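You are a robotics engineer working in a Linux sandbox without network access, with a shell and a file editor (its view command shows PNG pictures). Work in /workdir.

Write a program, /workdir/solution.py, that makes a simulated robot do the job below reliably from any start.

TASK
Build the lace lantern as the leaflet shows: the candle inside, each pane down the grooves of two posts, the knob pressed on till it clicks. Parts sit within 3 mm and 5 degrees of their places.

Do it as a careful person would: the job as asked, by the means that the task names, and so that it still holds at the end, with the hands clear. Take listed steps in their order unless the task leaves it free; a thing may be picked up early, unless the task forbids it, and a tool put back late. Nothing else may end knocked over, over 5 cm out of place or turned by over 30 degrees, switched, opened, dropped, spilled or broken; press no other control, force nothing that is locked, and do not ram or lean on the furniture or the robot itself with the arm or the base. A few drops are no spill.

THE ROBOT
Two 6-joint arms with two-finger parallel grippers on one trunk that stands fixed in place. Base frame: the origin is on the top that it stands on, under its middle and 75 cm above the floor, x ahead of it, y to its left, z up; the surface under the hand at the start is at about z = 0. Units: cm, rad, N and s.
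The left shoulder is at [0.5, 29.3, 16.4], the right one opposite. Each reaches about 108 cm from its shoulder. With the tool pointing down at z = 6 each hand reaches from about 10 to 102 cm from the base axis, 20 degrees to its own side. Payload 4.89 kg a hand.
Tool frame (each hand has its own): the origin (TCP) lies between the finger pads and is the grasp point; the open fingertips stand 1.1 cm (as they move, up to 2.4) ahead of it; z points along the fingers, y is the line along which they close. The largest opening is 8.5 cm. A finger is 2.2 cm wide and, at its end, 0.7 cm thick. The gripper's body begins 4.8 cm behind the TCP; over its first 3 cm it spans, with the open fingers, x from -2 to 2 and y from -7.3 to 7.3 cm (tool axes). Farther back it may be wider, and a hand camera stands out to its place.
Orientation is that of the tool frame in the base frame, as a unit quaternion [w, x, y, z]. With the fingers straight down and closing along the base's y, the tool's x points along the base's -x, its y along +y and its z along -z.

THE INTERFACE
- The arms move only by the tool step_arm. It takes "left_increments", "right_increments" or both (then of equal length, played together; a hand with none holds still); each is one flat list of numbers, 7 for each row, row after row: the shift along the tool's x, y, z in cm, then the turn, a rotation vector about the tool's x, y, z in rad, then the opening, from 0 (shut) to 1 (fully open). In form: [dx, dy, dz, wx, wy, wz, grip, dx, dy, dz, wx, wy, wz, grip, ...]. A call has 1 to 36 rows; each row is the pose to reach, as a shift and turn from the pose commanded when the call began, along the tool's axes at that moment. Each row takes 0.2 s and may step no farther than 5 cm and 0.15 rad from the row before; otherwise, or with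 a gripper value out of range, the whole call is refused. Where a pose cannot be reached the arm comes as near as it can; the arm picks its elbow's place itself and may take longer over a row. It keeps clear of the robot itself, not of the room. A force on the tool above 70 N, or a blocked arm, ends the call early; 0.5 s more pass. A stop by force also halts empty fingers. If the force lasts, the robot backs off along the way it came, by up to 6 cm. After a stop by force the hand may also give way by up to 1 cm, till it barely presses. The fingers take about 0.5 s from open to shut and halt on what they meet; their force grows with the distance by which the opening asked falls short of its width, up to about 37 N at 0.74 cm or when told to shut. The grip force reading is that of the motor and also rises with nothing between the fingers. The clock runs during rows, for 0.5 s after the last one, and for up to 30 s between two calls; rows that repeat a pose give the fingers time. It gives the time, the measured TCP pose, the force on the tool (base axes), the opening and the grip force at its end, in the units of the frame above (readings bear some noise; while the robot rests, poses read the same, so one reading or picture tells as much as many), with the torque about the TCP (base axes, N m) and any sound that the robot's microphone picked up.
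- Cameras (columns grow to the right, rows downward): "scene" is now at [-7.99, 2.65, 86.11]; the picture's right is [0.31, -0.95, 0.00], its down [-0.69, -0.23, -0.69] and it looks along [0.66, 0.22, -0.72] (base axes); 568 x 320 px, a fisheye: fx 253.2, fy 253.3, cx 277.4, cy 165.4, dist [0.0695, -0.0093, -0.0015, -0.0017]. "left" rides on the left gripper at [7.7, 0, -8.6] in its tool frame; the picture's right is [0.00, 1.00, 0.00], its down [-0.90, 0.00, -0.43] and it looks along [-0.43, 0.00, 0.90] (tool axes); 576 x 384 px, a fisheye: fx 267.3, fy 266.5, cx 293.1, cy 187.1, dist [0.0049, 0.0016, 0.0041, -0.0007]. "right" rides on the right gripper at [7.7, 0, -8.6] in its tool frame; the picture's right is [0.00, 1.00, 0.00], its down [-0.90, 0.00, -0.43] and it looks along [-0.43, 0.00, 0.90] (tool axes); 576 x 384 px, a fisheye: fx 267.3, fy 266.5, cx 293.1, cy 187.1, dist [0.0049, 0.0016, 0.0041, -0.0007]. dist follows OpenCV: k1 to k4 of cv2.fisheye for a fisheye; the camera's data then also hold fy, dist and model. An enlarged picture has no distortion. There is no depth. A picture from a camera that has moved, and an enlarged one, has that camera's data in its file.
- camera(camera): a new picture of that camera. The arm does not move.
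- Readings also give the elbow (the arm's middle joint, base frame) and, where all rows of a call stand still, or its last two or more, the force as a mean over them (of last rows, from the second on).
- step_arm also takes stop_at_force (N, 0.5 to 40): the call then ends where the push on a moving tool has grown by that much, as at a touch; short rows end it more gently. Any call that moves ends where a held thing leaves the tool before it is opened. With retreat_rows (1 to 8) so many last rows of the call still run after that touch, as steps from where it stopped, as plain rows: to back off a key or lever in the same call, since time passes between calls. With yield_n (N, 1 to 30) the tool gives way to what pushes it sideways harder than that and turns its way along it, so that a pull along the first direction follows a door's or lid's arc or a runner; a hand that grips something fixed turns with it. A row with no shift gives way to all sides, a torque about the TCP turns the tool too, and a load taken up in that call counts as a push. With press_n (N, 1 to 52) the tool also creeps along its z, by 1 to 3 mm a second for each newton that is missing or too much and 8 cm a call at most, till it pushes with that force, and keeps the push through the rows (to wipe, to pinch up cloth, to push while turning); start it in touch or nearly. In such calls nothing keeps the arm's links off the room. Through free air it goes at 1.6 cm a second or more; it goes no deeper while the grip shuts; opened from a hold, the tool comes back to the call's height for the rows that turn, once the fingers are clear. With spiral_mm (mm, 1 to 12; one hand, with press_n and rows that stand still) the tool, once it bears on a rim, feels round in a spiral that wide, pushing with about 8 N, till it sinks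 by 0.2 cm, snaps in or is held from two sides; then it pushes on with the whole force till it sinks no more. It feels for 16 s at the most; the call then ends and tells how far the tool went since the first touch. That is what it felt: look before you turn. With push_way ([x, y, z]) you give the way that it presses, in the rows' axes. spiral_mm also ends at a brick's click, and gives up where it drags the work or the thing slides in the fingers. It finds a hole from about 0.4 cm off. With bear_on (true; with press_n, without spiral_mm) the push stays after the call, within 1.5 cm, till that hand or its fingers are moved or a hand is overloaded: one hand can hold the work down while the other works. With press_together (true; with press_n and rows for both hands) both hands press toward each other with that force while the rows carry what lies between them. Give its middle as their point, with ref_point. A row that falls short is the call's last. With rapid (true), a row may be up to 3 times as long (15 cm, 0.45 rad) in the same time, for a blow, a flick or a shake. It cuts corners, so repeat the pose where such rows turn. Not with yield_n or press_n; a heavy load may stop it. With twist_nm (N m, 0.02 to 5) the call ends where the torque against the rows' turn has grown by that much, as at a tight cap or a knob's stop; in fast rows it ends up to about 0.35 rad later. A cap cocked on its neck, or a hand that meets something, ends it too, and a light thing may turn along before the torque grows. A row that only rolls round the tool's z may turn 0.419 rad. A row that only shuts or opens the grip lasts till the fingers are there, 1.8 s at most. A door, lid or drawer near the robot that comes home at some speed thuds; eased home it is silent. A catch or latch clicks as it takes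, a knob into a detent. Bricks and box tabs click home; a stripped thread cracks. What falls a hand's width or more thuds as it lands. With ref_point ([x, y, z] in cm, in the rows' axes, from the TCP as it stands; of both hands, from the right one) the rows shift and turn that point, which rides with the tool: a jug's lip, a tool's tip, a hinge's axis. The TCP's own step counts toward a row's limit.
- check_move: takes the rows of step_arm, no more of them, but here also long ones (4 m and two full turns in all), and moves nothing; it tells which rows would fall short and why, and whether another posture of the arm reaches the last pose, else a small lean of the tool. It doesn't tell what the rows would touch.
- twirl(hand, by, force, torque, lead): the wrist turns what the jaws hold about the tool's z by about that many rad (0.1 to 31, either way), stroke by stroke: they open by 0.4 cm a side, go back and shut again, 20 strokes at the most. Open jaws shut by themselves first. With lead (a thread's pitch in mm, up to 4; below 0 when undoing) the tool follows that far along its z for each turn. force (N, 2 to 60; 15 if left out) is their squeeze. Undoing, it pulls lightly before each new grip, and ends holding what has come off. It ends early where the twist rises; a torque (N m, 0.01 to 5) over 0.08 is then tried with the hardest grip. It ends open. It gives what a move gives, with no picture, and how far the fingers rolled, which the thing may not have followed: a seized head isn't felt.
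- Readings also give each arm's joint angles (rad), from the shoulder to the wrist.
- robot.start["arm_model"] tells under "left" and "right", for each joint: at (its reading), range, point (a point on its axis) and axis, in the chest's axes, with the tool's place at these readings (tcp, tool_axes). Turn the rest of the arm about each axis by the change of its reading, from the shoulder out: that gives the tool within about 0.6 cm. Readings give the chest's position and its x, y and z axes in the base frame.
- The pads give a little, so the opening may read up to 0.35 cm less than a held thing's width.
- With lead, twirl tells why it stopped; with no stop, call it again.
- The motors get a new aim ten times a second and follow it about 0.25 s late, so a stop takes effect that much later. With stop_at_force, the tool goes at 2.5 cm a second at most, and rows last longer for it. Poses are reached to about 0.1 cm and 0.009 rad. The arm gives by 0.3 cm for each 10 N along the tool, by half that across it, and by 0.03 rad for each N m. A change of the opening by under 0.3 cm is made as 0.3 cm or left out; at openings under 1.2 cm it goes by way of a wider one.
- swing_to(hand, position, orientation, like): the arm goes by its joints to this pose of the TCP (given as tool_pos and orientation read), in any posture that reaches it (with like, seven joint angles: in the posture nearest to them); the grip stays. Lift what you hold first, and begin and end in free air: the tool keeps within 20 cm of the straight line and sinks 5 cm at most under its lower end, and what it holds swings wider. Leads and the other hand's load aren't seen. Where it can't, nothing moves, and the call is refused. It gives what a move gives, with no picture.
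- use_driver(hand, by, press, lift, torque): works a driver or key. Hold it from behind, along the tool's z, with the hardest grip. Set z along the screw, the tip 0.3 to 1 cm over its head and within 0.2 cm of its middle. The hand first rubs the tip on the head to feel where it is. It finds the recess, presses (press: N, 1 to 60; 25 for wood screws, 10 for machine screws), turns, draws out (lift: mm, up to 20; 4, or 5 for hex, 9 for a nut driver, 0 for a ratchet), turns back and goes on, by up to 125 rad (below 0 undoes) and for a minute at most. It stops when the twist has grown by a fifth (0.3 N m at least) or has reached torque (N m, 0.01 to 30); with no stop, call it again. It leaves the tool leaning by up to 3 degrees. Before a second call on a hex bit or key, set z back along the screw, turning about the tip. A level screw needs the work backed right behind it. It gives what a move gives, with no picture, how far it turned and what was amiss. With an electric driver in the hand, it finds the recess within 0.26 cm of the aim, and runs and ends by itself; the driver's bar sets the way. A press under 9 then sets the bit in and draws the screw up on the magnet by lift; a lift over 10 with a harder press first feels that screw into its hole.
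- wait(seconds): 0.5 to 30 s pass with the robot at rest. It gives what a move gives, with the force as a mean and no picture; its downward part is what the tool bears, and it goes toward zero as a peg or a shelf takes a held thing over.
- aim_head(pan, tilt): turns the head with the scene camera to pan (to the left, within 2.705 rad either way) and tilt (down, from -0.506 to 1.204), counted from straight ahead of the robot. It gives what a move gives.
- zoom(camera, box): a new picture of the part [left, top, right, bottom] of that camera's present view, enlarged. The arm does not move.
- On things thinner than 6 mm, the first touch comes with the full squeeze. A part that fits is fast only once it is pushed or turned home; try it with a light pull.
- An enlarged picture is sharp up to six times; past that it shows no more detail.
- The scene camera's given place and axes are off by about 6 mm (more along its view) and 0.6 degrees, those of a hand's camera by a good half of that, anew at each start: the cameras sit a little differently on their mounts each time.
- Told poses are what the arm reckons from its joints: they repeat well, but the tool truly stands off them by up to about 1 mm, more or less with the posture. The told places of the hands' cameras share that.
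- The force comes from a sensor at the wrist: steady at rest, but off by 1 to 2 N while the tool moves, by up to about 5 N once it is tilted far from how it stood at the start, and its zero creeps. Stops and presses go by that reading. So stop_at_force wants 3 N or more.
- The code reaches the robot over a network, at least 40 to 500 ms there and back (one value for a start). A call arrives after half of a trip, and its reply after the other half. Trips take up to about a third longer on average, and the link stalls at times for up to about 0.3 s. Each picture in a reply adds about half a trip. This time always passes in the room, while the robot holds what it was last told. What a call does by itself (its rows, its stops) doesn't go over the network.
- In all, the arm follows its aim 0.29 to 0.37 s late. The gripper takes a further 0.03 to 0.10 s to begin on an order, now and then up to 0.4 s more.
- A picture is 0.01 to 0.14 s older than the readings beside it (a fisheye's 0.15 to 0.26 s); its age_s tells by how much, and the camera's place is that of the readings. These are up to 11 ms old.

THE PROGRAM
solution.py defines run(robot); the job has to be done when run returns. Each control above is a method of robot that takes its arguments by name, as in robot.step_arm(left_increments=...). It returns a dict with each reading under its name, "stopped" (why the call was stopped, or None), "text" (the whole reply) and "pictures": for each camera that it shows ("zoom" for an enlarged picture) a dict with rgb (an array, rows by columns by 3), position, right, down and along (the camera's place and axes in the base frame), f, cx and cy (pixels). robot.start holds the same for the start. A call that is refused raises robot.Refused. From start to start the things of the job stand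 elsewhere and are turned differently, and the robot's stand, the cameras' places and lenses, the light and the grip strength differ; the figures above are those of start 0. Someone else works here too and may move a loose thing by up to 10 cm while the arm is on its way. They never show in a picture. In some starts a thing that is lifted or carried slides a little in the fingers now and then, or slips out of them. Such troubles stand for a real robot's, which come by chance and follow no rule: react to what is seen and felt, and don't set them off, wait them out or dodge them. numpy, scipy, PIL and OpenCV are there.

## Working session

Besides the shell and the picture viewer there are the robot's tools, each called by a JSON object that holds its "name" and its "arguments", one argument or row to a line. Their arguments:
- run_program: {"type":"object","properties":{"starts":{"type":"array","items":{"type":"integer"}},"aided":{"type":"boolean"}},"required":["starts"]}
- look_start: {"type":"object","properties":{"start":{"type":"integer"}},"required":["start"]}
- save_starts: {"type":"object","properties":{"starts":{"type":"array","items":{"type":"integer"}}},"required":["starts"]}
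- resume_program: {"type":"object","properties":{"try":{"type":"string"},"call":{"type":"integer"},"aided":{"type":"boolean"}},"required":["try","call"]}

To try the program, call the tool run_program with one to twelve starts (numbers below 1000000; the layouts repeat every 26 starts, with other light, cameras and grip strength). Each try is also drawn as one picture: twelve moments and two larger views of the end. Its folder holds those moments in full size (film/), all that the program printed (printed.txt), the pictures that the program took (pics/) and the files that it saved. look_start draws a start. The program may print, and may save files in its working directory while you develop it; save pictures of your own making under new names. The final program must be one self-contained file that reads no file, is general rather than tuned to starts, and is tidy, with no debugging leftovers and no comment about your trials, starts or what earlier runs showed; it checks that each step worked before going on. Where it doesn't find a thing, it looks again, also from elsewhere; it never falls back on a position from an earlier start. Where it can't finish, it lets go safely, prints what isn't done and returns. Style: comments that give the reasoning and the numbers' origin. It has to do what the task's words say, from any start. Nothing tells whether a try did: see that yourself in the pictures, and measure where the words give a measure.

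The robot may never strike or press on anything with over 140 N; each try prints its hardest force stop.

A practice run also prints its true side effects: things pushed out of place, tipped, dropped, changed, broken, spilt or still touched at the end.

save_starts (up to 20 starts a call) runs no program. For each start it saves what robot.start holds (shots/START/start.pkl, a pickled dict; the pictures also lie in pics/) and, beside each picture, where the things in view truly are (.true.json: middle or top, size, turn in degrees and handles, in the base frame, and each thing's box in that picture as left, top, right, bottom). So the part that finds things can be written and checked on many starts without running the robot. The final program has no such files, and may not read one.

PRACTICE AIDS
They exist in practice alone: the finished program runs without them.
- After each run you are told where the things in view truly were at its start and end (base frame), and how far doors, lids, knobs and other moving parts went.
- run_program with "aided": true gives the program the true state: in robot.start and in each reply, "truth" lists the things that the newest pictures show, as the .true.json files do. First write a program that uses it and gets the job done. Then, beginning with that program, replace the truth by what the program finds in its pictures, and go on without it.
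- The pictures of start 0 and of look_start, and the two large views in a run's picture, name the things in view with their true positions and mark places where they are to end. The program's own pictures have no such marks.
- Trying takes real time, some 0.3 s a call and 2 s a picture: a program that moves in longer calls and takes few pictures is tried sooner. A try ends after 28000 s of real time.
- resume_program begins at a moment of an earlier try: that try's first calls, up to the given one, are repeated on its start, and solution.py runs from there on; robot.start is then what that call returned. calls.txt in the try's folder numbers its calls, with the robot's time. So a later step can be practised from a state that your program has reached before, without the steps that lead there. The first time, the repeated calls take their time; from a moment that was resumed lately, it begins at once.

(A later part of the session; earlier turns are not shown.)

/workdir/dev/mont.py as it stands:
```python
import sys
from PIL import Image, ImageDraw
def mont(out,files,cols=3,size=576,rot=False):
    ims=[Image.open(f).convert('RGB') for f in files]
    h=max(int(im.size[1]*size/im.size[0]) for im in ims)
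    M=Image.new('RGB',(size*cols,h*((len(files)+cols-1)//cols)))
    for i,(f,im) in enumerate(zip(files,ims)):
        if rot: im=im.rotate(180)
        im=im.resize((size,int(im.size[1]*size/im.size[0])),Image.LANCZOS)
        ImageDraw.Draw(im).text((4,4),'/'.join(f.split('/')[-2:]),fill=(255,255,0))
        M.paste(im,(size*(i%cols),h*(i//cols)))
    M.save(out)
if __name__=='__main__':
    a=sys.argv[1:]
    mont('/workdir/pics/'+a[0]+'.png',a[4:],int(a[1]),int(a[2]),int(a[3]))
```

{"name": "run_program", "arguments": {
  "starts": [6,13,14,15,17,18,19,20,21,22,23,24]
}}

```text
start 6: the program ran to its end; ended at 493 s after 354 calls; force stops 0; side effects: none; picture: runs/022_start6/film.png
truly, at the start (base frame, cm): lantern base middle [17.1, -19.0, 1.1], turned -3.0 degrees; candle cup middle [9.3, 3.8, 0.9], turned 158.0 degrees; flameless candle middle [45.8, 26.7, 3.2], turned 77.0 degrees; corner post middle [23.4, 4.3, 8.0], turned -67.0 degrees; lace pane middle [31.5, -34.3, 6.6], turned -46.0 degrees; corner post middle [28.9, 6.7, 8.0], turned 23.0 degrees; lace pane middle [34.7, -31.1, 6.6], turned -46.0 degrees; corner post middle [25.7, -1.2, 8.0], turned -67.0 degrees; lace pane middle [38.0, -28.0, 6.6], turned -46.0 degrees; corner post middle [31.3, 1.2, 8.0], turned -157.0 degrees; lace pane middle [41.2, -24.9, 6.6], turned -46.0 degrees; top frame middle [39.5, 9.6, 0.6], turned -75.0 degrees; lantern roof middle [30.1, -59.0, 3.5], turned -42.0 degrees; roof knob middle [33.9, -46.0, 1.6], turned 24.0 degrees; leaflet middle [61.5, -9.4, 13.3], turned -87.0 degrees; post board middle [27.3, 2.7, 1.1], turned -67.0 degrees
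truly, at the end (base frame, cm): lantern base middle [17.1, -19.1, 1.1], turned -3.0 degrees; candle cup middle [17.1, -19.0, 2.5], turned 123.0 degrees; flameless candle middle [17.1, -19.0, 5.6], turned 14.0 degrees; corner post middle [22.1, -24.8, 8.0], turned 87.0 degrees; lace pane middle [31.3, -34.4, 6.6], turned -46.0 degrees; corner post middle [11.7, -24.0, 8.0], turned -3.0 degrees; lace pane middle [34.6, -31.3, 6.6], turned -46.0 degrees; corner post middle [12.2, -13.6, 8.0], turned -93.0 degrees; lace pane middle [37.8, -28.2, 6.6], turned -46.0 degrees; corner post middle [22.6, -13.8, 8.0], turned 177.0 degrees; lace pane middle [22.9, -18.4, 17.0], turned 82.0 degrees; top frame middle [39.5, 9.6, 0.6], turned -75.0 degrees; lantern roof middle [23.4, 27.5, 3.5], turned 78.0 degrees; roof knob middle [33.9, -46.0, 1.6], turned 24.0 degrees; pane rack middle [36.2, -29.7, 1.5], turned -46.0 degrees; post board middle [27.3, 2.7, 1.1], turned -67.0 degrees
Trying again: the pane has slid in the fingers.
Trying again: the pane doesn't go home.
Trying again: the pane doesn't go home.
Trying again: the pane doesn't go home.
Trying again: the pane has slid in the fingers.
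Trying again: no arm can bring the pane to the lantern.
Trying again: no arm can bring the pane to the lantern.
Trying again: no arm can bring the pane to the lantern.
Stopped: no arm can bring the pane to the lantern.
Not built in: pane, frame, roof, knob.
END real 383 cpu 45 pics 101

start 13: the program ran to its end; ended at 86 s after 46 calls; force stops 0; side effects: none; picture: runs/022_start13/film.png
truly, at the start (base frame, cm): lantern base middle [30.5, 2.8, 1.1], turned -79.0 degrees; candle cup middle [18.3, 32.6, 0.9], turned -80.0 degrees; flameless candle middle [49.4, 42.6, 3.2], turned 179.0 degrees; corner post middle [13.6, 18.9, 8.0], turned -98.0 degrees; lace pane middle [29.8, -24.8, 6.6], turned -48.0 degrees; corner post middle [19.5, 18.1, 8.0], turned -8.0 degrees; lace pane middle [33.1, -21.8, 6.6], turned -48.0 degrees; corner post middle [12.7, 13.0, 8.0], turned -98.0 degrees; lace pane middle [36.5, -18.8, 6.6], turned -48.0 degrees; corner post middle [18.7, 12.1, 8.0], turned 172.0 degrees; lace pane middle [39.8, -15.7, 6.6], turned -48.0 degrees; top frame middle [38.2, 23.7, 0.6], turned -79.0 degrees; lantern roof middle [23.2, -38.4, 3.5], turned -178.0 degrees; roof knob middle [35.4, -32.1, 1.6], turned -103.0 degrees; leaflet middle [58.1, 5.2, 13.3], turned -81.0 degrees; pane rack middle [34.8, -20.3, 1.5], turned -48.0 degrees
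truly, at the end (base frame, cm): lantern base middle [30.5, 2.8, 1.1], turned -79.0 degrees; candle cup middle [30.5, 2.8, 2.5], turned -99.0 degrees; flameless candle middle [49.4, 42.6, 3.2], turned 179.0 degrees; corner post middle [13.6, 18.9, 8.0], turned -98.0 degrees; lace pane middle [29.8, -24.8, 6.6], turned -48.0 degrees; corner post middle [19.5, 18.1, 8.0], turned -8.0 degrees; lace pane middle [33.1, -21.8, 6.6], turned -48.0 degrees; corner post middle [12.7, 13.0, 8.0], turned -98.0 degrees; lace pane middle [36.5, -18.8, 6.6], turned -48.0 degrees; corner post middle [18.7, 12.1, 8.0], turned 172.0 degrees; lace pane middle [39.8, -15.7, 6.6], turned -48.0 degrees; top frame middle [38.2, 23.7, 0.6], turned -79.0 degrees; lantern roof middle [23.2, -38.4, 3.5], turned -178.0 degrees; roof knob middle [35.4, -32.1, 1.6], turned -103.0 degrees; post board middle [16.1, 15.5, 1.1], turned -98.0 degrees; pane rack middle [34.8, -20.3, 1.5], turned -48.0 degrees
Trying again: the cup has slid in the fingers.
Trying again: no arm can bring the cup to the lantern.
Trying again: no arm can bring the cup to the lantern.
Trying again: no arm can bring the cup to the lantern.
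Trying again: no arm can bring the cup to the lantern.
Trying again: no arm can bring the cup to the lantern.
Trying again: no arm can bring the cup to the lantern.
Trying again: no arm can bring the cup to the lantern.
Stopped: no arm can bring the cup to the lantern.
Not built in: cup, candle, post, pane, frame, roof, knob.
END real 185 cpu 79 pics 25

start 14: the program ran to its end; ended at 477 s after 300 calls; force stops 0; side effects: none; picture: runs/022_start14/film.png
truly, at the start (base frame, cm): lantern base middle [30.5, -11.3, 1.1], turned -79.0 degrees; candle cup middle [34.1, 30.9, 0.9], turned 179.0 degrees; flameless candle middle [9.2, 15.6, 3.2], turned 80.0 degrees; corner post middle [14.8, 8.4, 8.0], turned -83.0 degrees; lace pane middle [32.9, -26.6, 6.6], turned -95.0 degrees; corner post middle [20.8, 9.2, 8.0], turned 7.0 degrees; lace pane middle [37.4, -26.9, 6.6], turned -95.0 degrees; corner post middle [15.6, 2.5, 8.0], turned -83.0 degrees; lace pane middle [41.9, -27.3, 6.6], turned -95.0 degrees; corner post middle [21.5, 3.3, 8.0], turned -173.0 degrees; lace pane middle [46.4, -27.6, 6.6], turned -95.0 degrees; top frame middle [38.2, 9.6, 0.6], turned -79.0 degrees; lantern roof middle [44.6, -47.1, 3.5], turned -134.0 degrees; roof knob middle [25.5, -35.4, 1.6], turned -151.0 degrees; leaflet middle [59.7, -1.7, 13.3], turned -73.0 degrees; pane rack middle [39.7, -27.1, 1.5], turned -95.0 degrees
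truly, at the end (base frame, cm): lantern base middle [30.5, -11.3, 1.1], turned -79.0 degrees; candle cup middle [30.5, -11.3, 2.5], turned 164.0 degrees; corner post middle [24.4, -7.2, 8.0], turned -79.0 degrees; lace pane middle [31.6, -16.3, 8.2], turned 11.0 degrees; corner post middle [26.4, -17.4, 8.0], turned 11.0 degrees; lace pane middle [29.6, -6.2, 8.2], turned 11.0 degrees; lace pane middle [35.6, -10.2, 8.2], turned -79.0 degrees; lace pane middle [25.4, -12.2, 8.2], turned -79.0 degrees; top frame middle [30.6, -11.2, 14.8], turned -79.0 degrees; lantern roof middle [30.5, -11.3, 18.1], turned -79.0 degrees; roof knob middle [30.5, -11.3, 22.2], turned -110.0 degrees; leaflet middle [42.6, 90.9, 13.3], turned -79.0 degrees; leaflet middle [59.7, -1.7, 13.3], turned -73.0 degrees; pane rack middle [39.7, -27.1, 1.5], turned -95.0 degrees; post board middle [18.2, 5.9, 1.1], turned -82.0 degrees
The lantern is built, and the knob has clicked.
END real 340 cpu 36 pics 85

start 15: the program ran to its end; ended at 372 s after 248 calls; force stops 0; side effects: none; picture: runs/022_start15/film.png
truly, at the start (base frame, cm): lantern base middle [16.1, -13.9, 1.1], turned -41.0 degrees; candle cup middle [14.5, 2.7, 0.9], turned -80.0 degrees; flameless candle middle [38.3, 38.5, 3.2], turned -74.0 degrees; corner post middle [17.5, 16.6, 8.0], turned -63.0 degrees; lace pane middle [30.6, -26.6, 6.6], turned -84.0 degrees; corner post middle [22.9, 19.4, 8.0], turned 27.0 degrees; lace pane middle [35.0, -26.2, 6.6], turned -84.0 degrees; corner post middle [20.3, 11.3, 8.0], turned -63.0 degrees; lace pane middle [39.5, -25.7, 6.6], turned -84.0 degrees; corner post middle [25.6, 14.0, 8.0], turned -153.0 degrees; lace pane middle [44.0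, -25.3, 6.6], turned -84.0 degrees; top frame middle [38.2, 16.6, 0.6], turned -79.0 degrees; lantern roof middle [59.9, -40.3, 3.5], turned -47.0 degrees; roof knob middle [16.6, -38.3, 1.6], turned 9.0 degrees; leaflet middle [60.2, -0.8, 13.3], turned -81.0 degrees; pane rack middle [37.3, -26.0, 1.5], turned -84.0 degrees
truly, at the end (base frame, cm): lantern base middle [16.1, -13.9, 1.1], turned -41.0 degrees; candle cup middle [16.2, -14.0, 2.5], turned -61.0 degrees; flameless candle middle [16.2, -14.0, 5.6], turned -144.0 degrees; corner post middle [8.8, -14.5, 8.0], turned -41.0 degrees; lace pane middle [20.1, -17.4, 8.2], turned -131.0 degrees; corner post middle [16.7, -21.3, 8.0], turned 49.0 degrees; lace pane middle [19.5, -10.1, 8.2], turned -41.0 degrees; corner post middle [23.5, -13.4, 8.0], turned 140.0 degrees; lace pane middle [12.8, -17.9, 8.2], turned -41.0 degrees; corner post middle [15.6, -6.6, 8.0], turned -130.0 degrees; lace pane middle [12.2, -10.6, 8.2], turned -131.0 degrees; top frame middle [38.2, 16.6, 0.6], turned -79.0 degrees; lantern roof middle [59.9, -40.3, 3.5], turned -47.0 degrees; roof knob middle [16.6, -38.3, 1.6], turned 9.0 degrees; post board middle [21.5, 15.3, 1.1], turned -62.0 degrees; pane rack middle [36.9, -26.0, 1.5], turned -84.0 degrees
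Trying again: the pane doesn't show in its place.
Stopped: the pane is lost.
Not built in: pane, frame, roof, knob.
END real 285 cpu 28 pics 73

start 17: the program ran to its end; ended at 510 s after 298 calls; force stops 0; side effects: none; picture: runs/022_start17/film.png
truly, at the start (base frame, cm): lantern base middle [30.5, -11.3, 1.1], turned -79.0 degrees; candle cup middle [32.9, 32.1, 0.9], turned 149.0 degrees; flameless candle middle [26.4, 18.5, 3.2], turned 35.0 degrees; corner post middle [17.1, 11.5, 8.0], turned -106.0 degrees; lace pane middle [34.8, -32.0, 6.6], turned -75.0 degrees; corner post middle [22.9, 9.8, 8.0], turned -16.0 degrees; lace pane middle [39.2, -30.8, 6.6], turned -75.0 degrees; corner post middle [15.4, 5.7, 8.0], turned -106.0 degrees; lace pane middle [43.5, -29.7, 6.6], turned -75.0 degrees; corner post middle [21.2, 4.1, 8.0], turned 164.0 degrees; lace pane middle [47.9, -28.5, 6.6], turned -75.0 degrees; top frame middle [38.2, 9.6, 0.6], turned -79.0 degrees; lantern roof middle [44.9, -52.1, 3.5], turned 132.0 degrees; roof knob middle [23.3, -39.2, 1.6], turned 22.0 degrees; leaflet middle [59.6, -1.1, 13.3], turned -73.0 degrees; pane rack middle [41.3, -30.2, 1.5], turned -75.0 degrees
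truly, at the end (base frame, cm): lantern base middle [30.5, -11.3, 1.1], turned -79.0 degrees; candle cup middle [30.5, -11.3, 2.5], turned 125.0 degrees; flameless candle middle [30.6, -11.4, 5.6], turned 17.0 degrees; corner post middle [26.4, -17.4, 8.0], turned 10.0 degrees; lace pane middle [31.5, -16.4, 8.2], turned 11.0 degrees; corner post middle [24.4, -7.2, 8.0], turned -79.0 degrees; lace pane middle [35.7, -10.3, 8.2], turned -79.0 degrees; corner post middle [34.6, -5.2, 8.0], turned -169.0 degrees; lace pane middle [29.6, -6.2, 8.2], turned 11.0 degrees; corner post middle [36.6, -15.4, 8.0], turned 101.0 degrees; lace pane middle [25.5, -12.2, 8.2], turned -79.0 degrees; top frame middle [30.6, -11.3, 14.8], turned -79.0 degrees; lantern roof middle [30.6, -11.3, 18.1], turned -169.0 degrees; roof knob middle [30.6, -11.3, 22.2], turned 64.0 degrees; leaflet middle [59.6, -1.1, 13.3], turned -73.0 degrees; post board middle [19.2, 7.8, 1.1], turned -106.0 degrees
The lantern is built, and the knob has clicked.
END real 355 cpu 36 pics 83

start 18: the program ran to its end; ended at 315 s after 239 calls; force stops 0; side effects: none; picture: runs/022_start18/film.png
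truly, at the start (base frame, cm): lantern base middle [17.8, -10.5, 1.1], turned 25.0 degrees; candle cup middle [16.5, 27.7, 0.9], turned 19.0 degrees; flameless candle middle [2.8, 15.7, 3.2], turned -152.0 degrees; corner post middle [18.9, 16.5, 8.0], turned -66.0 degrees; lace pane middle [31.7, -22.3, 6.6], turned -62.0 degrees; corner post middle [24.4, 18.9, 8.0], turned 24.0 degrees; lace pane middle [35.6, -20.2, 6.6], turned -62.0 degrees; corner post middle [21.3, 11.0, 8.0], turned -66.0 degrees; lace pane middle [39.6, -18.1, 6.6], turned -62.0 degrees; corner post middle [26.8, 13.4, 8.0], turned -156.0 degrees; lace pane middle [43.6, -15.9, 6.6], turned -62.0 degrees; top frame middle [38.2, 16.6, 0.6], turned -79.0 degrees; lantern roof middle [53.8, -33.1, 3.5], turned 126.0 degrees; roof knob middle [21.9, -37.6, 1.6], turned 128.0 degrees; leaflet middle [61.0, 2.2, 13.3], turned -77.0 degrees
truly, at the end (base frame, cm): lantern base middle [17.8, -10.5, 1.1], turned 25.0 degrees; candle cup middle [17.8, -10.4, 2.5], turned 48.0 degrees; flameless candle middle [17.7, -10.4, 5.6], turned -157.0 degrees; corner post middle [10.9, -8.0, 8.0], turned -65.0 degrees; lace pane middle [13.1, -12.7, 8.2], turned -65.0 degrees; corner post middle [15.3, -17.4, 8.0], turned 25.0 degrees; lace pane middle [22.5, -8.3, 8.2], turned -65.0 degrees; corner post middle [24.7, -13.0, 8.0], turned 115.0 degrees; lace pane middle [39.3, -5.9, 0.2], turned -160.0 degrees; corner post middle [20.3, -3.6, 8.0], turned -155.0 degrees; lace pane middle [43.2, -16.2, 6.6], turned -62.0 degrees; top frame middle [38.2, 16.6, 0.6], turned -79.0 degrees; lantern roof middle [53.8, -33.1, 3.5], turned 126.0 degrees; roof knob middle [21.9, -37.6, 1.6], turned 128.0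 degrees; pane rack middle [37.4, -19.2, 1.5], turned -62.0 degrees; leaflet middle [61.0, 2.2, 13.3], turned -77.0 degrees
Trying again: the pane has slid in the fingers.
Trying again: the pane has slid in the fingers.
Trying again: the pane has slid in the fingers.
Trying again: no arm can bring the pane to the lantern.
Trying again: no arm can bring the pane to the lantern.
Trying again: no arm can bring the pane to the lantern.
Trying again: no arm can bring the pane to the lantern.
Trying again: no arm can bring the pane to the lantern.
Stopped: no arm can bring the pane to the lantern.
Not built in: pane, frame, roof, knob.
END real 261 cpu 29 pics 70

start 19: the program ran to its end; ended at 527 s after 413 calls; force stops 0; side effects: none; picture: runs/022_start19/film.png
truly, at the start (base frame, cm): lantern base middle [23.0, -4.8, 1.1], turned -50.0 degrees; candle cup middle [-0.3, 25.4, 0.9], turned 115.0 degrees; flameless candle middle [12.2, 29.6, 3.2], turned 118.0 degrees; corner post middle [10.7, 9.9, 8.0], turned -48.0 degrees; lace pane middle [20.3, -31.0, 6.6], turned -49.0 degrees; corner post middle [15.1, 13.9, 8.0], turned 42.0 degrees; lace pane middle [23.7, -28.0, 6.6], turned -49.0 degrees; corner post middle [14.7, 5.4, 8.0], turned -48.0 degrees; lace pane middle [27.1, -25.1, 6.6], turned -49.0 degrees; corner post middle [19.2, 9.4, 8.0], turned -138.0 degrees; lace pane middle [30.5, -22.1, 6.6], turned -49.0 degrees; top frame middle [28.9, 24.8, 0.6], turned 122.0 degrees; lantern roof middle [43.7, -31.4, 3.5], turned 24.0 degrees; roof knob middle [7.3, -4.9, 1.6], turned 47.0 degrees; leaflet middle [54.2, 1.8, 13.3], turned -79.0 degrees; pane rack middle [25.4, -26.5, 1.5], turned -49.0 degrees
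truly, at the end (base frame, cm): lantern base middle [23.0, -4.8, 1.1], turned -50.0 degrees; candle cup middle [23.1, -4.8, 2.5], turned 65.0 degrees; flameless candle middle [23.2, -4.8, 5.6], turned -167.0 degrees; corner post middle [30.4, -5.5, 8.0], turned 130.0 degrees; lace pane middle [19.1, -8.2, 8.2], turned -50.0 degrees; corner post middle [22.4, -12.1, 8.0], turned 40.0 degrees; lace pane middle [26.3, -8.8, 8.2], turned 40.0 degrees; corner post middle [15.7, -4.2, 8.0], turned -49.0 degrees; lace pane middle [27.1, -1.5, 8.2], turned -50.0 degrees; corner post middle [23.7, 2.5, 8.0], turned -140.0 degrees; lace pane middle [19.7, -0.8, 8.2], turned -140.0 degrees; top frame middle [23.0, -4.9, 14.8], turned 130.0 degrees; lantern roof middle [23.0, -4.9, 18.1], turned 40.0 degrees; roof knob middle [23.0, -4.9, 22.2], turned 58.0 degrees; post board middle [14.9, 9.6, 1.1], turned -48.0 degrees; pane rack middle [27.2, -24.7, 1.5], turned -50.0 degrees
Trying again: the candle isn't where it was.
Trying again: the pane rack isn't where it was.
Trying again: the pane isn't where it was.
Trying again: the pane rack isn't where it was.
Trying again: the pane isn't where it was.
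Trying again: the knob needs another plan.
The lantern is built, and the knob has clicked.
END real 414 cpu 56 pics 139

start 20: the program ran to its end; ended at 269 s after 191 calls; force stops 0; side effects: none; picture: runs/022_start20/film.png
truly, at the start (base frame, cm): lantern base middle [30.5, -4.2, 1.1], turned -79.0 degrees; candle cup middle [21.5, 24.9, 0.9], turned -28.0 degrees; flameless candle middle [8.1, 22.3, 3.2], turned 60.0 degrees; corner post middle [11.5, 7.5, 8.0], turned -65.0 degrees; lace pane middle [27.0, -22.8, 6.6], turned -68.0 degrees; corner post middle [16.9, 10.1, 8.0], turned 25.0 degrees; lace pane middle [31.2, -21.1, 6.6], turned -68.0 degrees; corner post middle [14.0, 2.1, 8.0], turned -65.0 degrees; lace pane middle [35.4, -19.4, 6.6], turned -68.0 degrees; corner post middle [19.5, 4.7, 8.0], turned -155.0 degrees; lace pane middle [39.5, -17.7, 6.6], turned -68.0 degrees; top frame middle [38.2, 16.6, 0.6], turned -79.0 degrees; lantern roof middle [41.7, -41.9, 3.5], turned 85.0 degrees; roof knob middle [47.8, -27.3, 1.6], turned 137.0 degrees; leaflet middle [59.9, 0.0, 13.3], turned -80.0 degrees; pane rack middle [33.3, -20.3, 1.5], turned -68.0 degrees
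truly, at the end (base frame, cm): lantern base middle [30.5, -4.2, 1.1], turned -79.0 degrees; candle cup middle [30.5, -4.2, 2.5], turned -77.0 degrees; flameless candle middle [30.5, -4.2, 5.6], turned 10.0 degrees; corner post middle [36.6, -8.3, 8.0], turned 101.0 degrees; lace pane middle [27.0, -22.8, 6.6], turned -68.0 degrees; corner post middle [26.4, -10.3, 8.0], turned 11.0 degrees; lace pane middle [31.2, -21.1, 6.6], turned -68.0 degrees; corner post middle [24.4, -0.1, 8.0], turned -78.0 degrees; lace pane middle [25.5, -5.2, 8.2], turned -79.0 degrees; corner post middle [34.6, 1.9, 8.0], turned -169.0 degrees; lace pane middle [35.5, -3.2, 8.2], turned -79.0 degrees; top frame middle [38.2, 16.6, 0.6], turned -79.0 degrees; lantern roof middle [41.7, -41.9, 3.5], turned 85.0 degrees; roof knob middle [47.8, -27.3, 1.6], turned 137.0 degrees; post board middle [15.4, 6.1, 1.1], turned -65.0 degrees; pane rack middle [33.3, -20.3, 1.5], turned -68.0 degrees
Trying again: the pane doesn't show in its place.
Stopped: the pane is lost.
Not built in: pane, frame, roof, knob.
END real 222 cpu 25 pics 56

start 21: the program ran to its end; ended at 239 s after 151 calls; force stops 0; side effects: none; picture: runs/022_start21/film.png
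truly, at the start (base frame, cm): lantern base middle [14.6, -6.6, 1.1], turned -42.0 degrees; candle cup middle [23.6, 32.2, 0.9], turned -124.0 degrees; flameless candle middle [8.3, 8.1, 3.2], turned 36.0 degrees; corner post middle [17.1, 18.8, 8.0], turned -93.0 degrees; lace pane middle [25.9, -24.2, 6.6], turned -58.0 degrees; corner post middle [23.0, 18.5, 8.0], turned -3.0 degrees; lace pane middle [29.7, -21.8, 6.6], turned -58.0 degrees; corner post middle [16.7, 12.9, 8.0], turned -93.0 degrees; lace pane middle [33.5, -19.4, 6.6], turned -58.0 degrees; corner post middle [22.7, 12.5, 8.0], turned 177.0 degrees; lace pane middle [37.3, -17.0, 6.6], turned -58.0 degrees; top frame middle [37.4, 9.5, 0.6], turned -62.0 degrees; lantern roof middle [48.4, -25.2, 3.5], turned -51.0 degrees; roof knob middle [30.9, -4.3, 1.6], turned 104.0 degrees; leaflet middle [61.3, 1.8, 13.3], turned -79.0 degrees; pane rack middle [31.6, -20.6, 1.5], turned -58.0 degrees
truly, at the end (base frame, cm): lantern base middle [14.6, -6.6, 1.1], turned -42.0 degrees; candle cup middle [14.6, -6.6, 2.5], turned -97.0 degrees; flameless candle middle [14.6, -6.5, 5.6], turned 27.0 degrees; corner post middle [17.1, 18.8, 8.0], turned -93.0 degrees; lace pane middle [25.9, -24.2, 6.6], turned -58.0 degrees; corner post middle [14.9, -13.9, 8.0], turned 47.0 degrees; lace pane middle [29.7, -21.8, 6.6], turned -58.0 degrees; corner post middle [14.2, 0.8, 8.0], turned -132.0 degrees; lace pane middle [33.5, -19.4, 6.6], turned -58.0 degrees; corner post middle [21.9, -6.2, 8.0], turned 139.0 degrees; lace pane middle [37.3, -17.0, 6.6], turned -58.0 degrees; top frame middle [37.4, 9.5, 0.6], turned -62.0 degrees; lantern roof middle [48.4, -25.2, 3.5], turned -51.0 degrees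; roof knob middle [30.9, -4.3, 1.6], turned 104.0 degrees; pane rack middle [31.6, -20.6, 1.5], turned -58.0 degrees; post board middle [19.9, 15.7, 1.1], turned -93.0 degrees
Trying again: the cup isn't where it was.
Trying again: the left arm can't make way.
Trying again: the left arm can't make way.
Trying again: the left arm can't make way.
Trying again: the left arm can't make way.
Trying again: the left arm can't make way.
Trying again: the left arm can't make way.
Trying again: the left arm can't make way.
Trying again: the left arm can't make way.
Stopped: the left arm can't make way.
Not built in: post, pane, frame, roof, knob.
END real 209 cpu 38 pics 59

start 22: the program ran to its end; ended at 590 s after 348 calls; force stops 0; side effects: none; picture: runs/022_start22/film.png
truly, at the start (base frame, cm): lantern base middle [21.0, -21.8, 1.1], turned 40.0 degrees; candle cup middle [11.4, 12.8, 0.9], turned -13.0 degrees; flameless candle middle [20.3, 17.6, 3.2], turned -91.0 degrees; corner post middle [24.1, 4.8, 8.0], turned -68.0 degrees; lace pane middle [32.5, -31.9, 6.6], turned -76.0 degrees; corner post middle [29.7, 7.1, 8.0], turned 22.0 degrees; lace pane middle [36.9, -30.9, 6.6], turned -76.0 degrees; corner post middle [26.4, -0.8, 8.0], turned -68.0 degrees; lace pane middle [41.3, -29.8, 6.6], turned -76.0 degrees; corner post middle [31.9, 1.5, 8.0], turned -158.0 degrees; lace pane middle [45.6, -28.7, 6.6], turned -76.0 degrees; top frame middle [44.4, 16.9, 0.6], turned -52.0 degrees; lantern roof middle [55.1, -44.4, 3.5], turned -49.0 degrees; roof knob middle [46.5, -51.6, 1.6], turned 23.0 degrees; leaflet middle [64.2, -10.1, 13.3], turned -75.0 degrees; post board middle [28.0, 3.1, 1.1], turned -68.0 degrees
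truly, at the end (base frame, cm): lantern base middle [21.0, -21.8, 1.1], turned 40.0 degrees; candle cup middle [21.0, -21.8, 2.5], turned -3.0 degrees; flameless candle middle [21.1, -21.8, 5.6], turned -111.0 degrees; corner post middle [28.3, -22.5, 8.0], turned 130.0 degrees; lace pane middle [24.9, -18.4, 8.2], turned -50.0 degrees; corner post middle [20.3, -29.1, 8.0], turned 40.0 degrees; lace pane middle [16.9, -25.0, 8.2], turned -50.0 degrees; corner post middle [13.6, -21.1, 8.0], turned -50.0 degrees; lace pane middle [17.7, -17.8, 8.2], turned -140.0 degrees; corner post middle [21.7, -14.5, 8.0], turned -140.0 degrees; lace pane middle [24.3, -25.8, 8.2], turned -140.0 degrees; top frame middle [21.0, -21.8, 14.8], turned -140.0 degrees; lantern roof middle [21.0, -21.8, 18.1], turned -140.0 degrees; roof knob middle [21.0, -21.8, 22.2], turned 3.0 degrees; pane rack middle [39.3, -30.3, 1.5], turned -76.0 degrees; post board middle [28.1, 3.2, 1.1], turned -68.0 degrees
Trying again: the pane has slid in the fingers.
Trying again: the roof doesn't show in the hand.
Trying again: the roof doesn't show in the hand.
Trying again: the roof doesn't show in the hand.
The lantern is built, and the knob has clicked.
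END real 407 cpu 43 pics 107

start 23: the program ran to its end; ended at 530 s after 300 calls; force stops 0; side effects: none; picture: runs/022_start23/film.png
truly, at the start (base frame, cm): lantern base middle [30.5, -4.2, 1.1], turned -65.0 degrees; candle cup middle [7.0, 20.9, 0.9], turned 175.0 degrees; corner post middle [18.5, 15.8, 8.0], turned -79.0 degrees; lace pane middle [28.9, -25.2, 6.6], turned -64.0 degrees; corner post middle [24.4, 17.0, 8.0], turned 11.0 degrees; lace pane middle [32.9, -23.2, 6.6], turned -64.0 degrees; corner post middle [19.6, 9.9, 8.0], turned -79.0 degrees; lace pane middle [37.0, -21.2, 6.6], turned -64.0 degrees; corner post middle [25.5, 11.1, 8.0], turned -169.0 degrees; lace pane middle [41.0, -19.2, 6.6], turned -64.0 degrees; top frame middle [33.7, 25.9, 0.6], turned 128.0 degrees; lantern roof middle [53.2, -39.5, 3.5], turned 114.0 degrees; roof knob middle [22.6, -29.6, 1.6], turned 158.0 degrees; leaflet middle [57.5, 0.6, 13.3], turned -76.0 degrees; pane rack middle [35.0, -22.2, 1.5], turned -64.0 degrees
truly, at the end (base frame, cm): lantern base middle [30.5, -4.2, 1.1], turned -65.0 degrees; corner post middle [28.1, -11.1, 8.0], turned 25.0 degrees; lace pane middle [28.3, 0.5, 8.2], turned 26.0 degrees; corner post middle [23.6, -1.7, 8.0], turned -64.0 degrees; lace pane middle [25.9, -6.4, 8.2], turned -65.0 degrees; corner post middle [33.0, 2.7, 8.0], turned -155.0 degrees; lace pane middle [35.2, -1.9, 8.2], turned -64.0 degrees; top frame middle [30.5, -4.2, 14.8], turned 115.0 degrees; lantern roof middle [30.6, -4.2, 18.1], turned -155.0 degrees; roof knob middle [30.6, -4.2, 22.2], turned -177.0 degrees; leaflet middle [57.5, 0.6, 13.3], turned -76.0 degrees; post board middle [22.0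, 13.4, 1.1], turned -79.0 degrees; pane rack middle [35.0, -22.2, 1.5], turned -64.0 degrees
The lantern is built, and the knob has clicked.
END real 365 cpu 36 pics 85

start 24: the program ran to its end; ended at 529 s after 309 calls; force stops 0; side effects: none; picture: runs/022_start24/film.png
truly, at the start (base frame, cm): lantern base middle [27.1, -8.1, 1.1], turned -73.0 degrees; candle cup middle [3.0, 15.4, 0.9], turned -26.0 degrees; flameless candle middle [7.8, -15.5, 3.2], turned 89.0 degrees; corner post middle [14.5, 12.1, 8.0], turned -64.0 degrees; lace pane middle [19.2, -27.5, 6.6], turned -98.0 degrees; corner post middle [19.8, 14.7, 8.0], turned 26.0 degrees; lace pane middle [23.7, -28.2, 6.6], turned -98.0 degrees; corner post middle [17.1, 6.7, 8.0], turned -64.0 degrees; lace pane middle [28.1, -28.8, 6.6], turned -98.0 degrees; corner post middle [22.5, 9.3, 8.0], turned -154.0 degrees; lace pane middle [32.6, -29.4, 6.6], turned -98.0 degrees; top frame middle [34.6, 13.1, 0.6], turned -79.0 degrees; lantern roof middle [48.8, -38.3, 3.5], turned 48.0 degrees; roof knob middle [26.1, -47.5, 1.6], turned 92.0 degrees; leaflet middle [55.0, -0.7, 13.3], turned -82.0 degrees; pane rack middle [25.9, -28.5, 1.5], turned -98.0 degrees
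truly, at the end (base frame, cm): lantern base middle [27.2, -8.1, 1.1], turned -73.0 degrees; lace pane middle [22.1, -9.5, 8.2], turned -73.0 degrees; corner post middle [23.7, -14.5, 8.0], turned 17.0 degrees; lace pane middle [28.7, -13.0, 8.2], turned -163.0 degrees; corner post middle [20.7, -4.6, 8.0], turned -73.0 degrees; lace pane middle [32.1, -6.6, 8.2], turned -73.0 degrees; lace pane middle [25.7, -3.1, 8.2], turned -164.0 degrees; top frame middle [27.2, -8.1, 14.8], turned -73.0 degrees; lantern roof middle [27.2, -8.1, 18.1], turned 107.0 degrees; roof knob middle [27.2, -8.1, 22.2], turned 169.0 degrees; leaflet middle [55.0, -0.7, 13.3], turned -82.0 degrees; post board middle [18.6, 10.5, 1.1], turned -63.0 degrees; pane rack middle [26.1, -28.5, 1.5], turned -98.0 degrees
Trying again: the candle isn't where it was.
The lantern is built, and the knob has clicked.
END real 352 cpu 36 pics 88
```

```bash
cd /workdir/runs; grep -h mount 022*/log.txt | cut -c8-120; echo; grep -n -B6 "cup has slid" 022_start13/log.txt | cut -c1-170; echo; grep -B5 -A1 "pane doesn't show in its" 022_start{15,20}/log.txt | cut -c12-190
```

```text
c3 mount left [0.48 0.43 0.21] [-0.82 -0.48  5.62] trust 0.82
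c6 mount right [-0.01  0.31 -0.02] [ 1.29  3.65 -0.69] trust 0.84
c3 mount left [-0.11  0.13 -0.32] [-3.39 -0.1   2.85] trust 0.83
c6 mount right [-0.05  0.18 -0.2 ] [-3.17 -2.6   1.59] trust 0.85
c3 mount left [-0.22  0.17  0.01] [10.22 -3.42  0.31] trust 0.85
c6 mount right [ 0.38  0.1  -0.18] [-1.43  2.38  8.56] trust 0.85
c3 mount left [-0.18  0.27  0.26] [ 5.03 -2.32 -1.59] trust 0.83
c6 mount right [-0.16  0.05 -0.16] [ 1.99 -1.58  4.6 ] trust 0.77
c3 mount left [-0.23  0.49 -0.05] [0.44 4.03 1.6 ] trust 0.82
c6 mount right [ 0.03  0.01 -0.43] [-2.93  8.18  2.15] trust 0.86
c3 mount left [0.1  0.19 0.24] [ 5.24  6.09 -3.01] trust 0.83
c6 mount right [ 0.25 -0.06  0.31] [ 3.65  7.92 -4.88] trust 0.78
c3 mount left [-0.08  0.44  0.21] [-2.11  1.22 -1.75] trust 0.79
c6 mount right [-0.15 -0.    0.23] [ 2.73  8.76 -3.82] trust 0.89
c3 mount left [-0.01 -0.12  0.75] [-1.67  2.37 -2.14] trust 0.86
c6 mount right [-0.22 -0.14 -0.08] [-0.75  1.53  5.63] trust 0.81
c3 mount left [-0.    0.01 -0.23] [-1.19 -4.89  7.89] trust 0.83
c6 mount right [-0.13 -0.24  0.26] [-1.11 -2.72  6.99] trust 0.73
c3 mount left [-0.12  0.23  0.63] [-5.49 -0.39  3.62] trust 0.54
c6 mount right [-0.18 -0.25  0.15] [-5.08  0.6  -4.06] trust 0.84
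c3 mount left [-0.18  0.19 -0.32] [-0.44  1.81  3.74] trust 0.78
c6 mount right [ 0.29  0.19 -0.32] [ 2.06 -3.32  6.73] trust 0.85
c3 mount left [-0.25  0.51  0.11] [-3.08  5.19 -5.66] trust 0.81
c6 mount right [-0.03 -0.01  0.18] [ 5.28 -3.08 -2.21] trust 0.80

22-  30.2 c29   anding#16 p22 cupx1 fit 0.67 col 0.91 d [-0.34  0.68 -0.  ] [0. 0. 0.] -> [18.22 32.54 -0.00 yaw 0.0 tilt 0.0]
23-  32.6 c32   anding#17 p23 cupx1 fit 0.62 col 0.88 d [-0.    0.04  0.02] [0. 0. 0.] -> [18.22 32.58 0.02 yaw 0.0 tilt 0.0]
24-  39.7 c36 deliver cup right to base width 4.79 [30.94 1.83 4.53 yaw -79.0 tilt 14.3]
25-  45.1 c39   low_up#18 p24 cupx1 fit 0.62 col 0.94 d [0.01 0.03 0.05] [-1.  1.  4.] -> [30.84 2.22 6.09 yaw -19.3 tilt 0.4]
26-  45.1 c39   low_up#19 p24 basex1 fit 0.86 col 0.82 d [-0.29  0.71  0.  ] [ 0.  0. -3.] -> [30.44 2.84 0.00 yaw 10.9 tilt 0.0]
27-  47.7 c41   low_up#20 p25 cupx1 fit 0.74 col -0.37 d [-1.72 -0.01 -0.4 ] [ -1. 553.   9.] -> [30.26 3.95 4.10 yaw -16.0 tilt 31.6]
28:  47.7 c41 Trying again: the cup has slid in the fingers.

/log.txt- 364.0 c242    touched pane proud 0.66 aside (0, 0) force [ 0.1 -0.2  0.7]
/log.txt- 365.5 c243    pushed proud 0.65 force [ 0.  -0.4  0.9]
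/log.txt- 368.9 c246   locate#93 p73 basex11 fit 0.55 col 0.48 d [0.02 0.04 0.  ] [0. 0. 0.] -> [15.92 -14.07 0.00 yaw 49.3 tilt 0.0]
/log.txt- 368.9 c246   low_up#94 p73 panex1 fit 0.78 col 0.83 d [0.13 0.13 0.35] [ 12. -11.  -6.] -> [12.18 -10.47 2.55 yaw 49.0 tilt 0.9]
/log.txt- 368.9 c246    confirm pane fit 0.78 off [0.13 0.13 0.35] turn 0.018
/log.txt: 368.9 c246 Trying again: the pane doesn't show in its place.
/log.txt- 368.9 c246 Stopped: the pane is lost.

/log.txt- 250.4 c182   low_up#73 p55 basex8 fit 0.71 col 0.81 d [ 0.02 -0.04  0.  ] [ 0.  0. -1.] -> [30.49 -4.24 0.00 yaw 10.9 tilt 0.0]
/log.txt- 263.3 c186    touched pane proud 0.04 aside (0, 0) force [0.  0.3 1.1]
/log.txt- 266.6 c189   locate#74 p56 basex9 fit 0.61 col 0.61 d [0.02 0.01 0.  ] [0. 0. 0.] -> [30.52 -4.22 0.00 yaw 11.0 tilt 0.0]
/log.txt- 266.6 c189   low_up#75 p56 panex1 fit 0.69 col 0.86 d [-0.04  0.26  0.75] [-1.  3. -1.] -> [25.36 -4.96 2.95 yaw 100.9 tilt 0.2]
/log.txt- 266.6 c189    confirm pane fit 0.69 off [-0.04  0.26  0.75] turn 0.003
/log.txt: 266.6 c189 Trying again: the pane doesn't show in its place.
/log.txt- 266.6 c189 Stopped: the pane is lost.
```

```bash
cd /workdir/runs; grep -A40 "deliver pane" 022_start6/log.txt | head -42 | cut -c1-150; echo; grep -B4 "Trying again" 022_start18/log.txt | head -24 | cut -c1-150
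```

```text
 298.1 c228 deliver pane left to base width 0.29 [11.72 -18.56 12.68 yaw 87.7 tilt 0.0]
 302.0 c231   low_up#89 p73 panex1 fit 0.53 col 0.75 d [ 0.06 -0.14 -0.55] [  -3. -275.    0.] -> [11.55 -20.10 19.76 yaw 87.8 tilt 15.6]
 302.0 c231 Trying again: the pane has slid in the fingers.
 302.0 c231 STATE pane
 302.0 c231 deliver pane left to base width 0.29 [15.57 -24.06 11.97 yaw -2.3 tilt 15.8]
 305.9 c234   low_up#90 p74 panex1 fit 0.52 col 0.71 d [-0.24 -0.02  0.02] [  2. -20.  -3.] -> [16.35 -23.87 18.89 yaw -2.0 tilt 1.1]
 305.9 c234   low_up#91 p74 basex7 fit 0.69 col 0.89 d [0.02 0.02 0.  ] [ 0.  0. -4.] -> [16.94 -18.75 0.00 yaw -2.5 tilt 0.0]
 308.2 c236   low_up#92 p75 panex1 fit 0.51 col 0.71 d [ 0.   -0.03 -0.03] [ 2. -0.  0.] -> [16.68 -23.89 15.94 yaw -2.5 tilt 0.4]
 308.2 c236   low_up#93 p75 basex7 fit 0.66 col 0.86 d [0.02 0.01 0.  ] [ 0.  0. -1.] -> [16.96 -18.73 0.00 yaw -2.6 tilt 0.0]
 311.8 c238    touched pane proud 12.88 aside (0, 0) force [1.6 0.1 0.1]
 313.1 c240   low_up#94 p76 panex1 fit 0.53 col 0.71 d [-0.01 -0.03  0.04] [2. 0. 2.] -> [16.74 -23.89 15.82 yaw -2.5 tilt 0.3]
 313.1 c240   low_up#95 p76 basex7 fit 0.67 col 0.88 d [ 0.01 -0.01  0.  ] [ 0.  0. -0.] -> [16.97 -18.75 0.00 yaw -2.6 tilt 0.0]
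 316.6 c242    touched pane proud 12.80 aside (0, 0) force [1.6 0.2 0.2]
 317.9 c244   low_up#96 p77 panex1 fit 0.54 col 0.71 d [-0.01  0.02 -0.02] [-1.  1. -1.] -> [16.73 -23.99 15.91 yaw -2.5 tilt 0.3]
 317.9 c244   low_up#97 p77 basex7 fit 0.66 col 0.81 d [-0.02 -0.01  0.  ] [ 0.  0. -0.] -> [16.95 -18.75 0.00 yaw -2.6 tilt 0.0]
 321.3 c246    touched pane proud 12.79 aside (0.12, 0.12) force [ 1.7 -0.2  0.2]
 322.6 c248   low_up#98 p78 panex1 fit 0.49 col 0.71 d [-0.01 -0.02  0.04] [-0.  1. -0.] -> [16.86 -23.88 15.86 yaw -2.5 tilt 0.2]
 322.6 c248   low_up#99 p78 basex7 fit 0.65 col 0.82 d [-0.02  0.02  0.  ] [ 0.  0. -1.] -> [16.94 -18.73 0.00 yaw -2.6 tilt 0.0]
 326.4 c250    touched pane proud 12.57 aside (-0.12, -0.12) force [1.4 0.  0.1]
 327.9 c252   low_up#100 p79 panex1 fit 0.51 col 0.75 d [ 0.07  0.   -0.09] [-0. -1. -1.] -> [16.64 -23.96 16.00 yaw -2.6 tilt 0.2]
 327.9 c252   low_up#101 p79 basex7 fit 0.67 col 0.83 d [ 0.01 -0.01  0.  ] [0. 0. 1.] -> [16.95 -18.74 0.00 yaw -2.6 tilt 0.0]
 331.6 c254    touched pane proud 12.67 aside (0.12, -0.12) force [ 1.4 -0.2  0.5]
 333.1 c256   low_up#102 p80 panex1 fit 0.51 col 0.75 d [ 0.05  0.   -0.  ] [-1.  0.  2.] -> [16.83 -24.06 15.87 yaw -2.6 tilt 0.3]
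 333.1 c256   low_up#103 p80 basex7 fit 0.67 col 0.83 d [-0.  0.  0.] [ 0.  0. -0.] -> [16.94 -18.74 0.00 yaw -2.6 tilt 0.0]
 336.7 c258    touched pane proud 12.70 aside (-0.12, 0.12) force [ 1.8 -0.2  0.2]
 338.0 c259 Trying again: the pane doesn't go home.
 338.0 c259 STATE pane
 338.0 c259 deliver pane left to base width 0.29 [11.90 -19.56 11.94 yaw 87.3 tilt 16.8]
 343.0 c262   low_up#104 p81 panex1 fit 0.50 col 0.88 d [0.07 0.04 0.89] [ 1. -0.  3.] -> [11.82 -18.15 18.00 yaw 87.2 tilt 0.1]
 343.0 c262   low_up#105 p81 basex7 fit 0.68 col 0.72 d [-0.02 -0.18  0.  ] [ 0.  0. -1.] -> [16.92 -18.92 0.00 yaw -2.7 tilt 0.0]
 345.1 c264   low_up#106 p82 panex1 fit 0.59 col 0.88 d [ 0.51 -0.01 -0.13] [  1. 109.   1.] -> [11.80 -17.59 16.17 yaw 87.1 tilt 6.3]
 345.1 c264   low_up#107 p82 basex7 fit 0.67 col 0.69 d [ 0.03 -0.01  0.  ] [0. 0. 2.] -> [16.94 -18.94 0.00 yaw -2.5 tilt 0.0]
 349.2 c266    touched pane proud 12.37 aside (0, 0) force [-0.5 -0.8  0.1]
 350.7 c268   low_up#108 p83 panex1 fit 0.59 col 0.88 d [ 0.02 -0.02 -0.01] [-1. -0.  1.] -> [11.79 -18.73 15.92 yaw 87.6 tilt 0.0]
 350.7 c268   low_up#109 p83 basex7 fit 0.68 col 0.88 d [-0.02 -0.02  0.  ] [ 0.  0. -0.] -> [16.92 -18.96 0.00 yaw -2.6 tilt 0.0]
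 354.6 c270    touched pane proud 12.25 aside (0, 0) force [-0.2 -1.  -0.2]
 356.1 c272   low_up#110 p84 panex1 fit 0.58 col 0.88 d [-0.04 -0.    0.05] [ 1.  1. -0.] -> [11.78 -18.67 15.86 yaw 87.6 tilt 0.2]
 356.1 c272   low_up#111 p84 basex7 fit 0.69 col 0.86 d [ 0.   -0.01  0.  ] [0. 0. 1.] -> [16.93 -18.96 0.00 yaw -2.5 tilt 0.0]
 360.3 c274    touched pane proud 12.18 aside (0.12, 0.12) force [-0.3 -0.7  0.8]
 362.0 c276   low_up#112 p85 panex1 fit 0.61 col 0.88 d [-0.02  0.    0.08] [-1.  1.  1.] -> [11.91 -18.62 15.81 yaw 87.6 tilt 0.3]
 362.0 c276   low_up#113 p85 basex7 fit 0.69 col 0.86 d [-0.02  0.03  0.  ] [ 0.  0. -0.] -> [16.91 -18.92 0.00 yaw -2.5 tilt 0.0]
 366.3 c278    touched pane proud 12.00 aside (-0.12, -0.12) force [-0.2 -0.9 -0.2]

 282.6 c216   anding#86 p66 pane rackx3 fit 0.63 col 0.94 d [ 0.07 -0.01 -0.11] [0. 0. 2.] -> [37.49 -19.15 -0.11 yaw 118.3 tilt 0.0]
 284.5 c219   stored#87 p67 panex1 fit 0.63 col 0.89 d [-0.07  0.2  -0.02] [14.  0. -0.] -> [39.27 -18.32 0.58 yaw 118.2 tilt 0.7]
 291.5 c223 deliver pane left to base width 0.28 [19.85 -15.16 12.68 yaw 25.1 tilt 0.0]
 296.0 c226   low_up#88 p68 panex1 fit 0.48 col 0.50 d [ 0.03 -0.21  1.26] [   2. -786.   -3.] -> [15.95 -16.72 19.36 yaw 25.3 tilt 44.9]
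 296.0 c226 Trying again: the pane has slid in the fingers.
 296.0 c226 STATE pane
 296.0 c226 deliver pane left to pane rack width 0.28 [37.35 -14.56 10.63 yaw -61.8 tilt 45.0]
 306.5 c231   low_up#89 p69 panex1 fit 0.57 col 0.00 d [-2.93 -0.13  1.12] [  -1. -165.   -3.] -> [38.51 -16.08 4.30 yaw -61.6 tilt 9.3]
 306.5 c231 Trying again: the pane has slid in the fingers.
 306.5 c231 STATE pane
 306.5 c231 deliver pane left to pane rack width 0.28 [37.31 -14.78 12.94 yaw -62.1 tilt 54.5]
 308.4 c234   low_up#90 p70 panex1 fit 0.62 col 0.00 d [-4.52  0.03  4.84] [  -1. -146.   -1.] -> [39.70 -18.48 0.76 yaw -61.6 tilt 8.3]
 308.4 c234 Trying again: the pane has slid in the fingers.
 308.4 c234 STATE pane
 308.4 c234 Trying again: no arm can bring the pane to the lantern.
 308.4 c234 STATE pane
 308.4 c234 Trying again: no arm can bring the pane to the lantern.
 308.4 c234 STATE pane
 308.4 c234 Trying again: no arm can bring the pane to the lantern.
 308.4 c234 STATE pane
 308.4 c234 Trying again: no arm can bring the pane to the lantern.
 308.4 c234 STATE pane
 308.4 c234 Trying again: no arm can bring the pane to the lantern.
```

```bash
cd /workdir/runs; python3 ../dev/mont.py m1 3 520 0 022_start13/L020.jpg 022_start6/L089.jpg 022_start6/L092.jpg 022_start18/L088.jpg 022_start20/L075.jpg 022_start15/L094.jpg
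```

```text
(no output)
```

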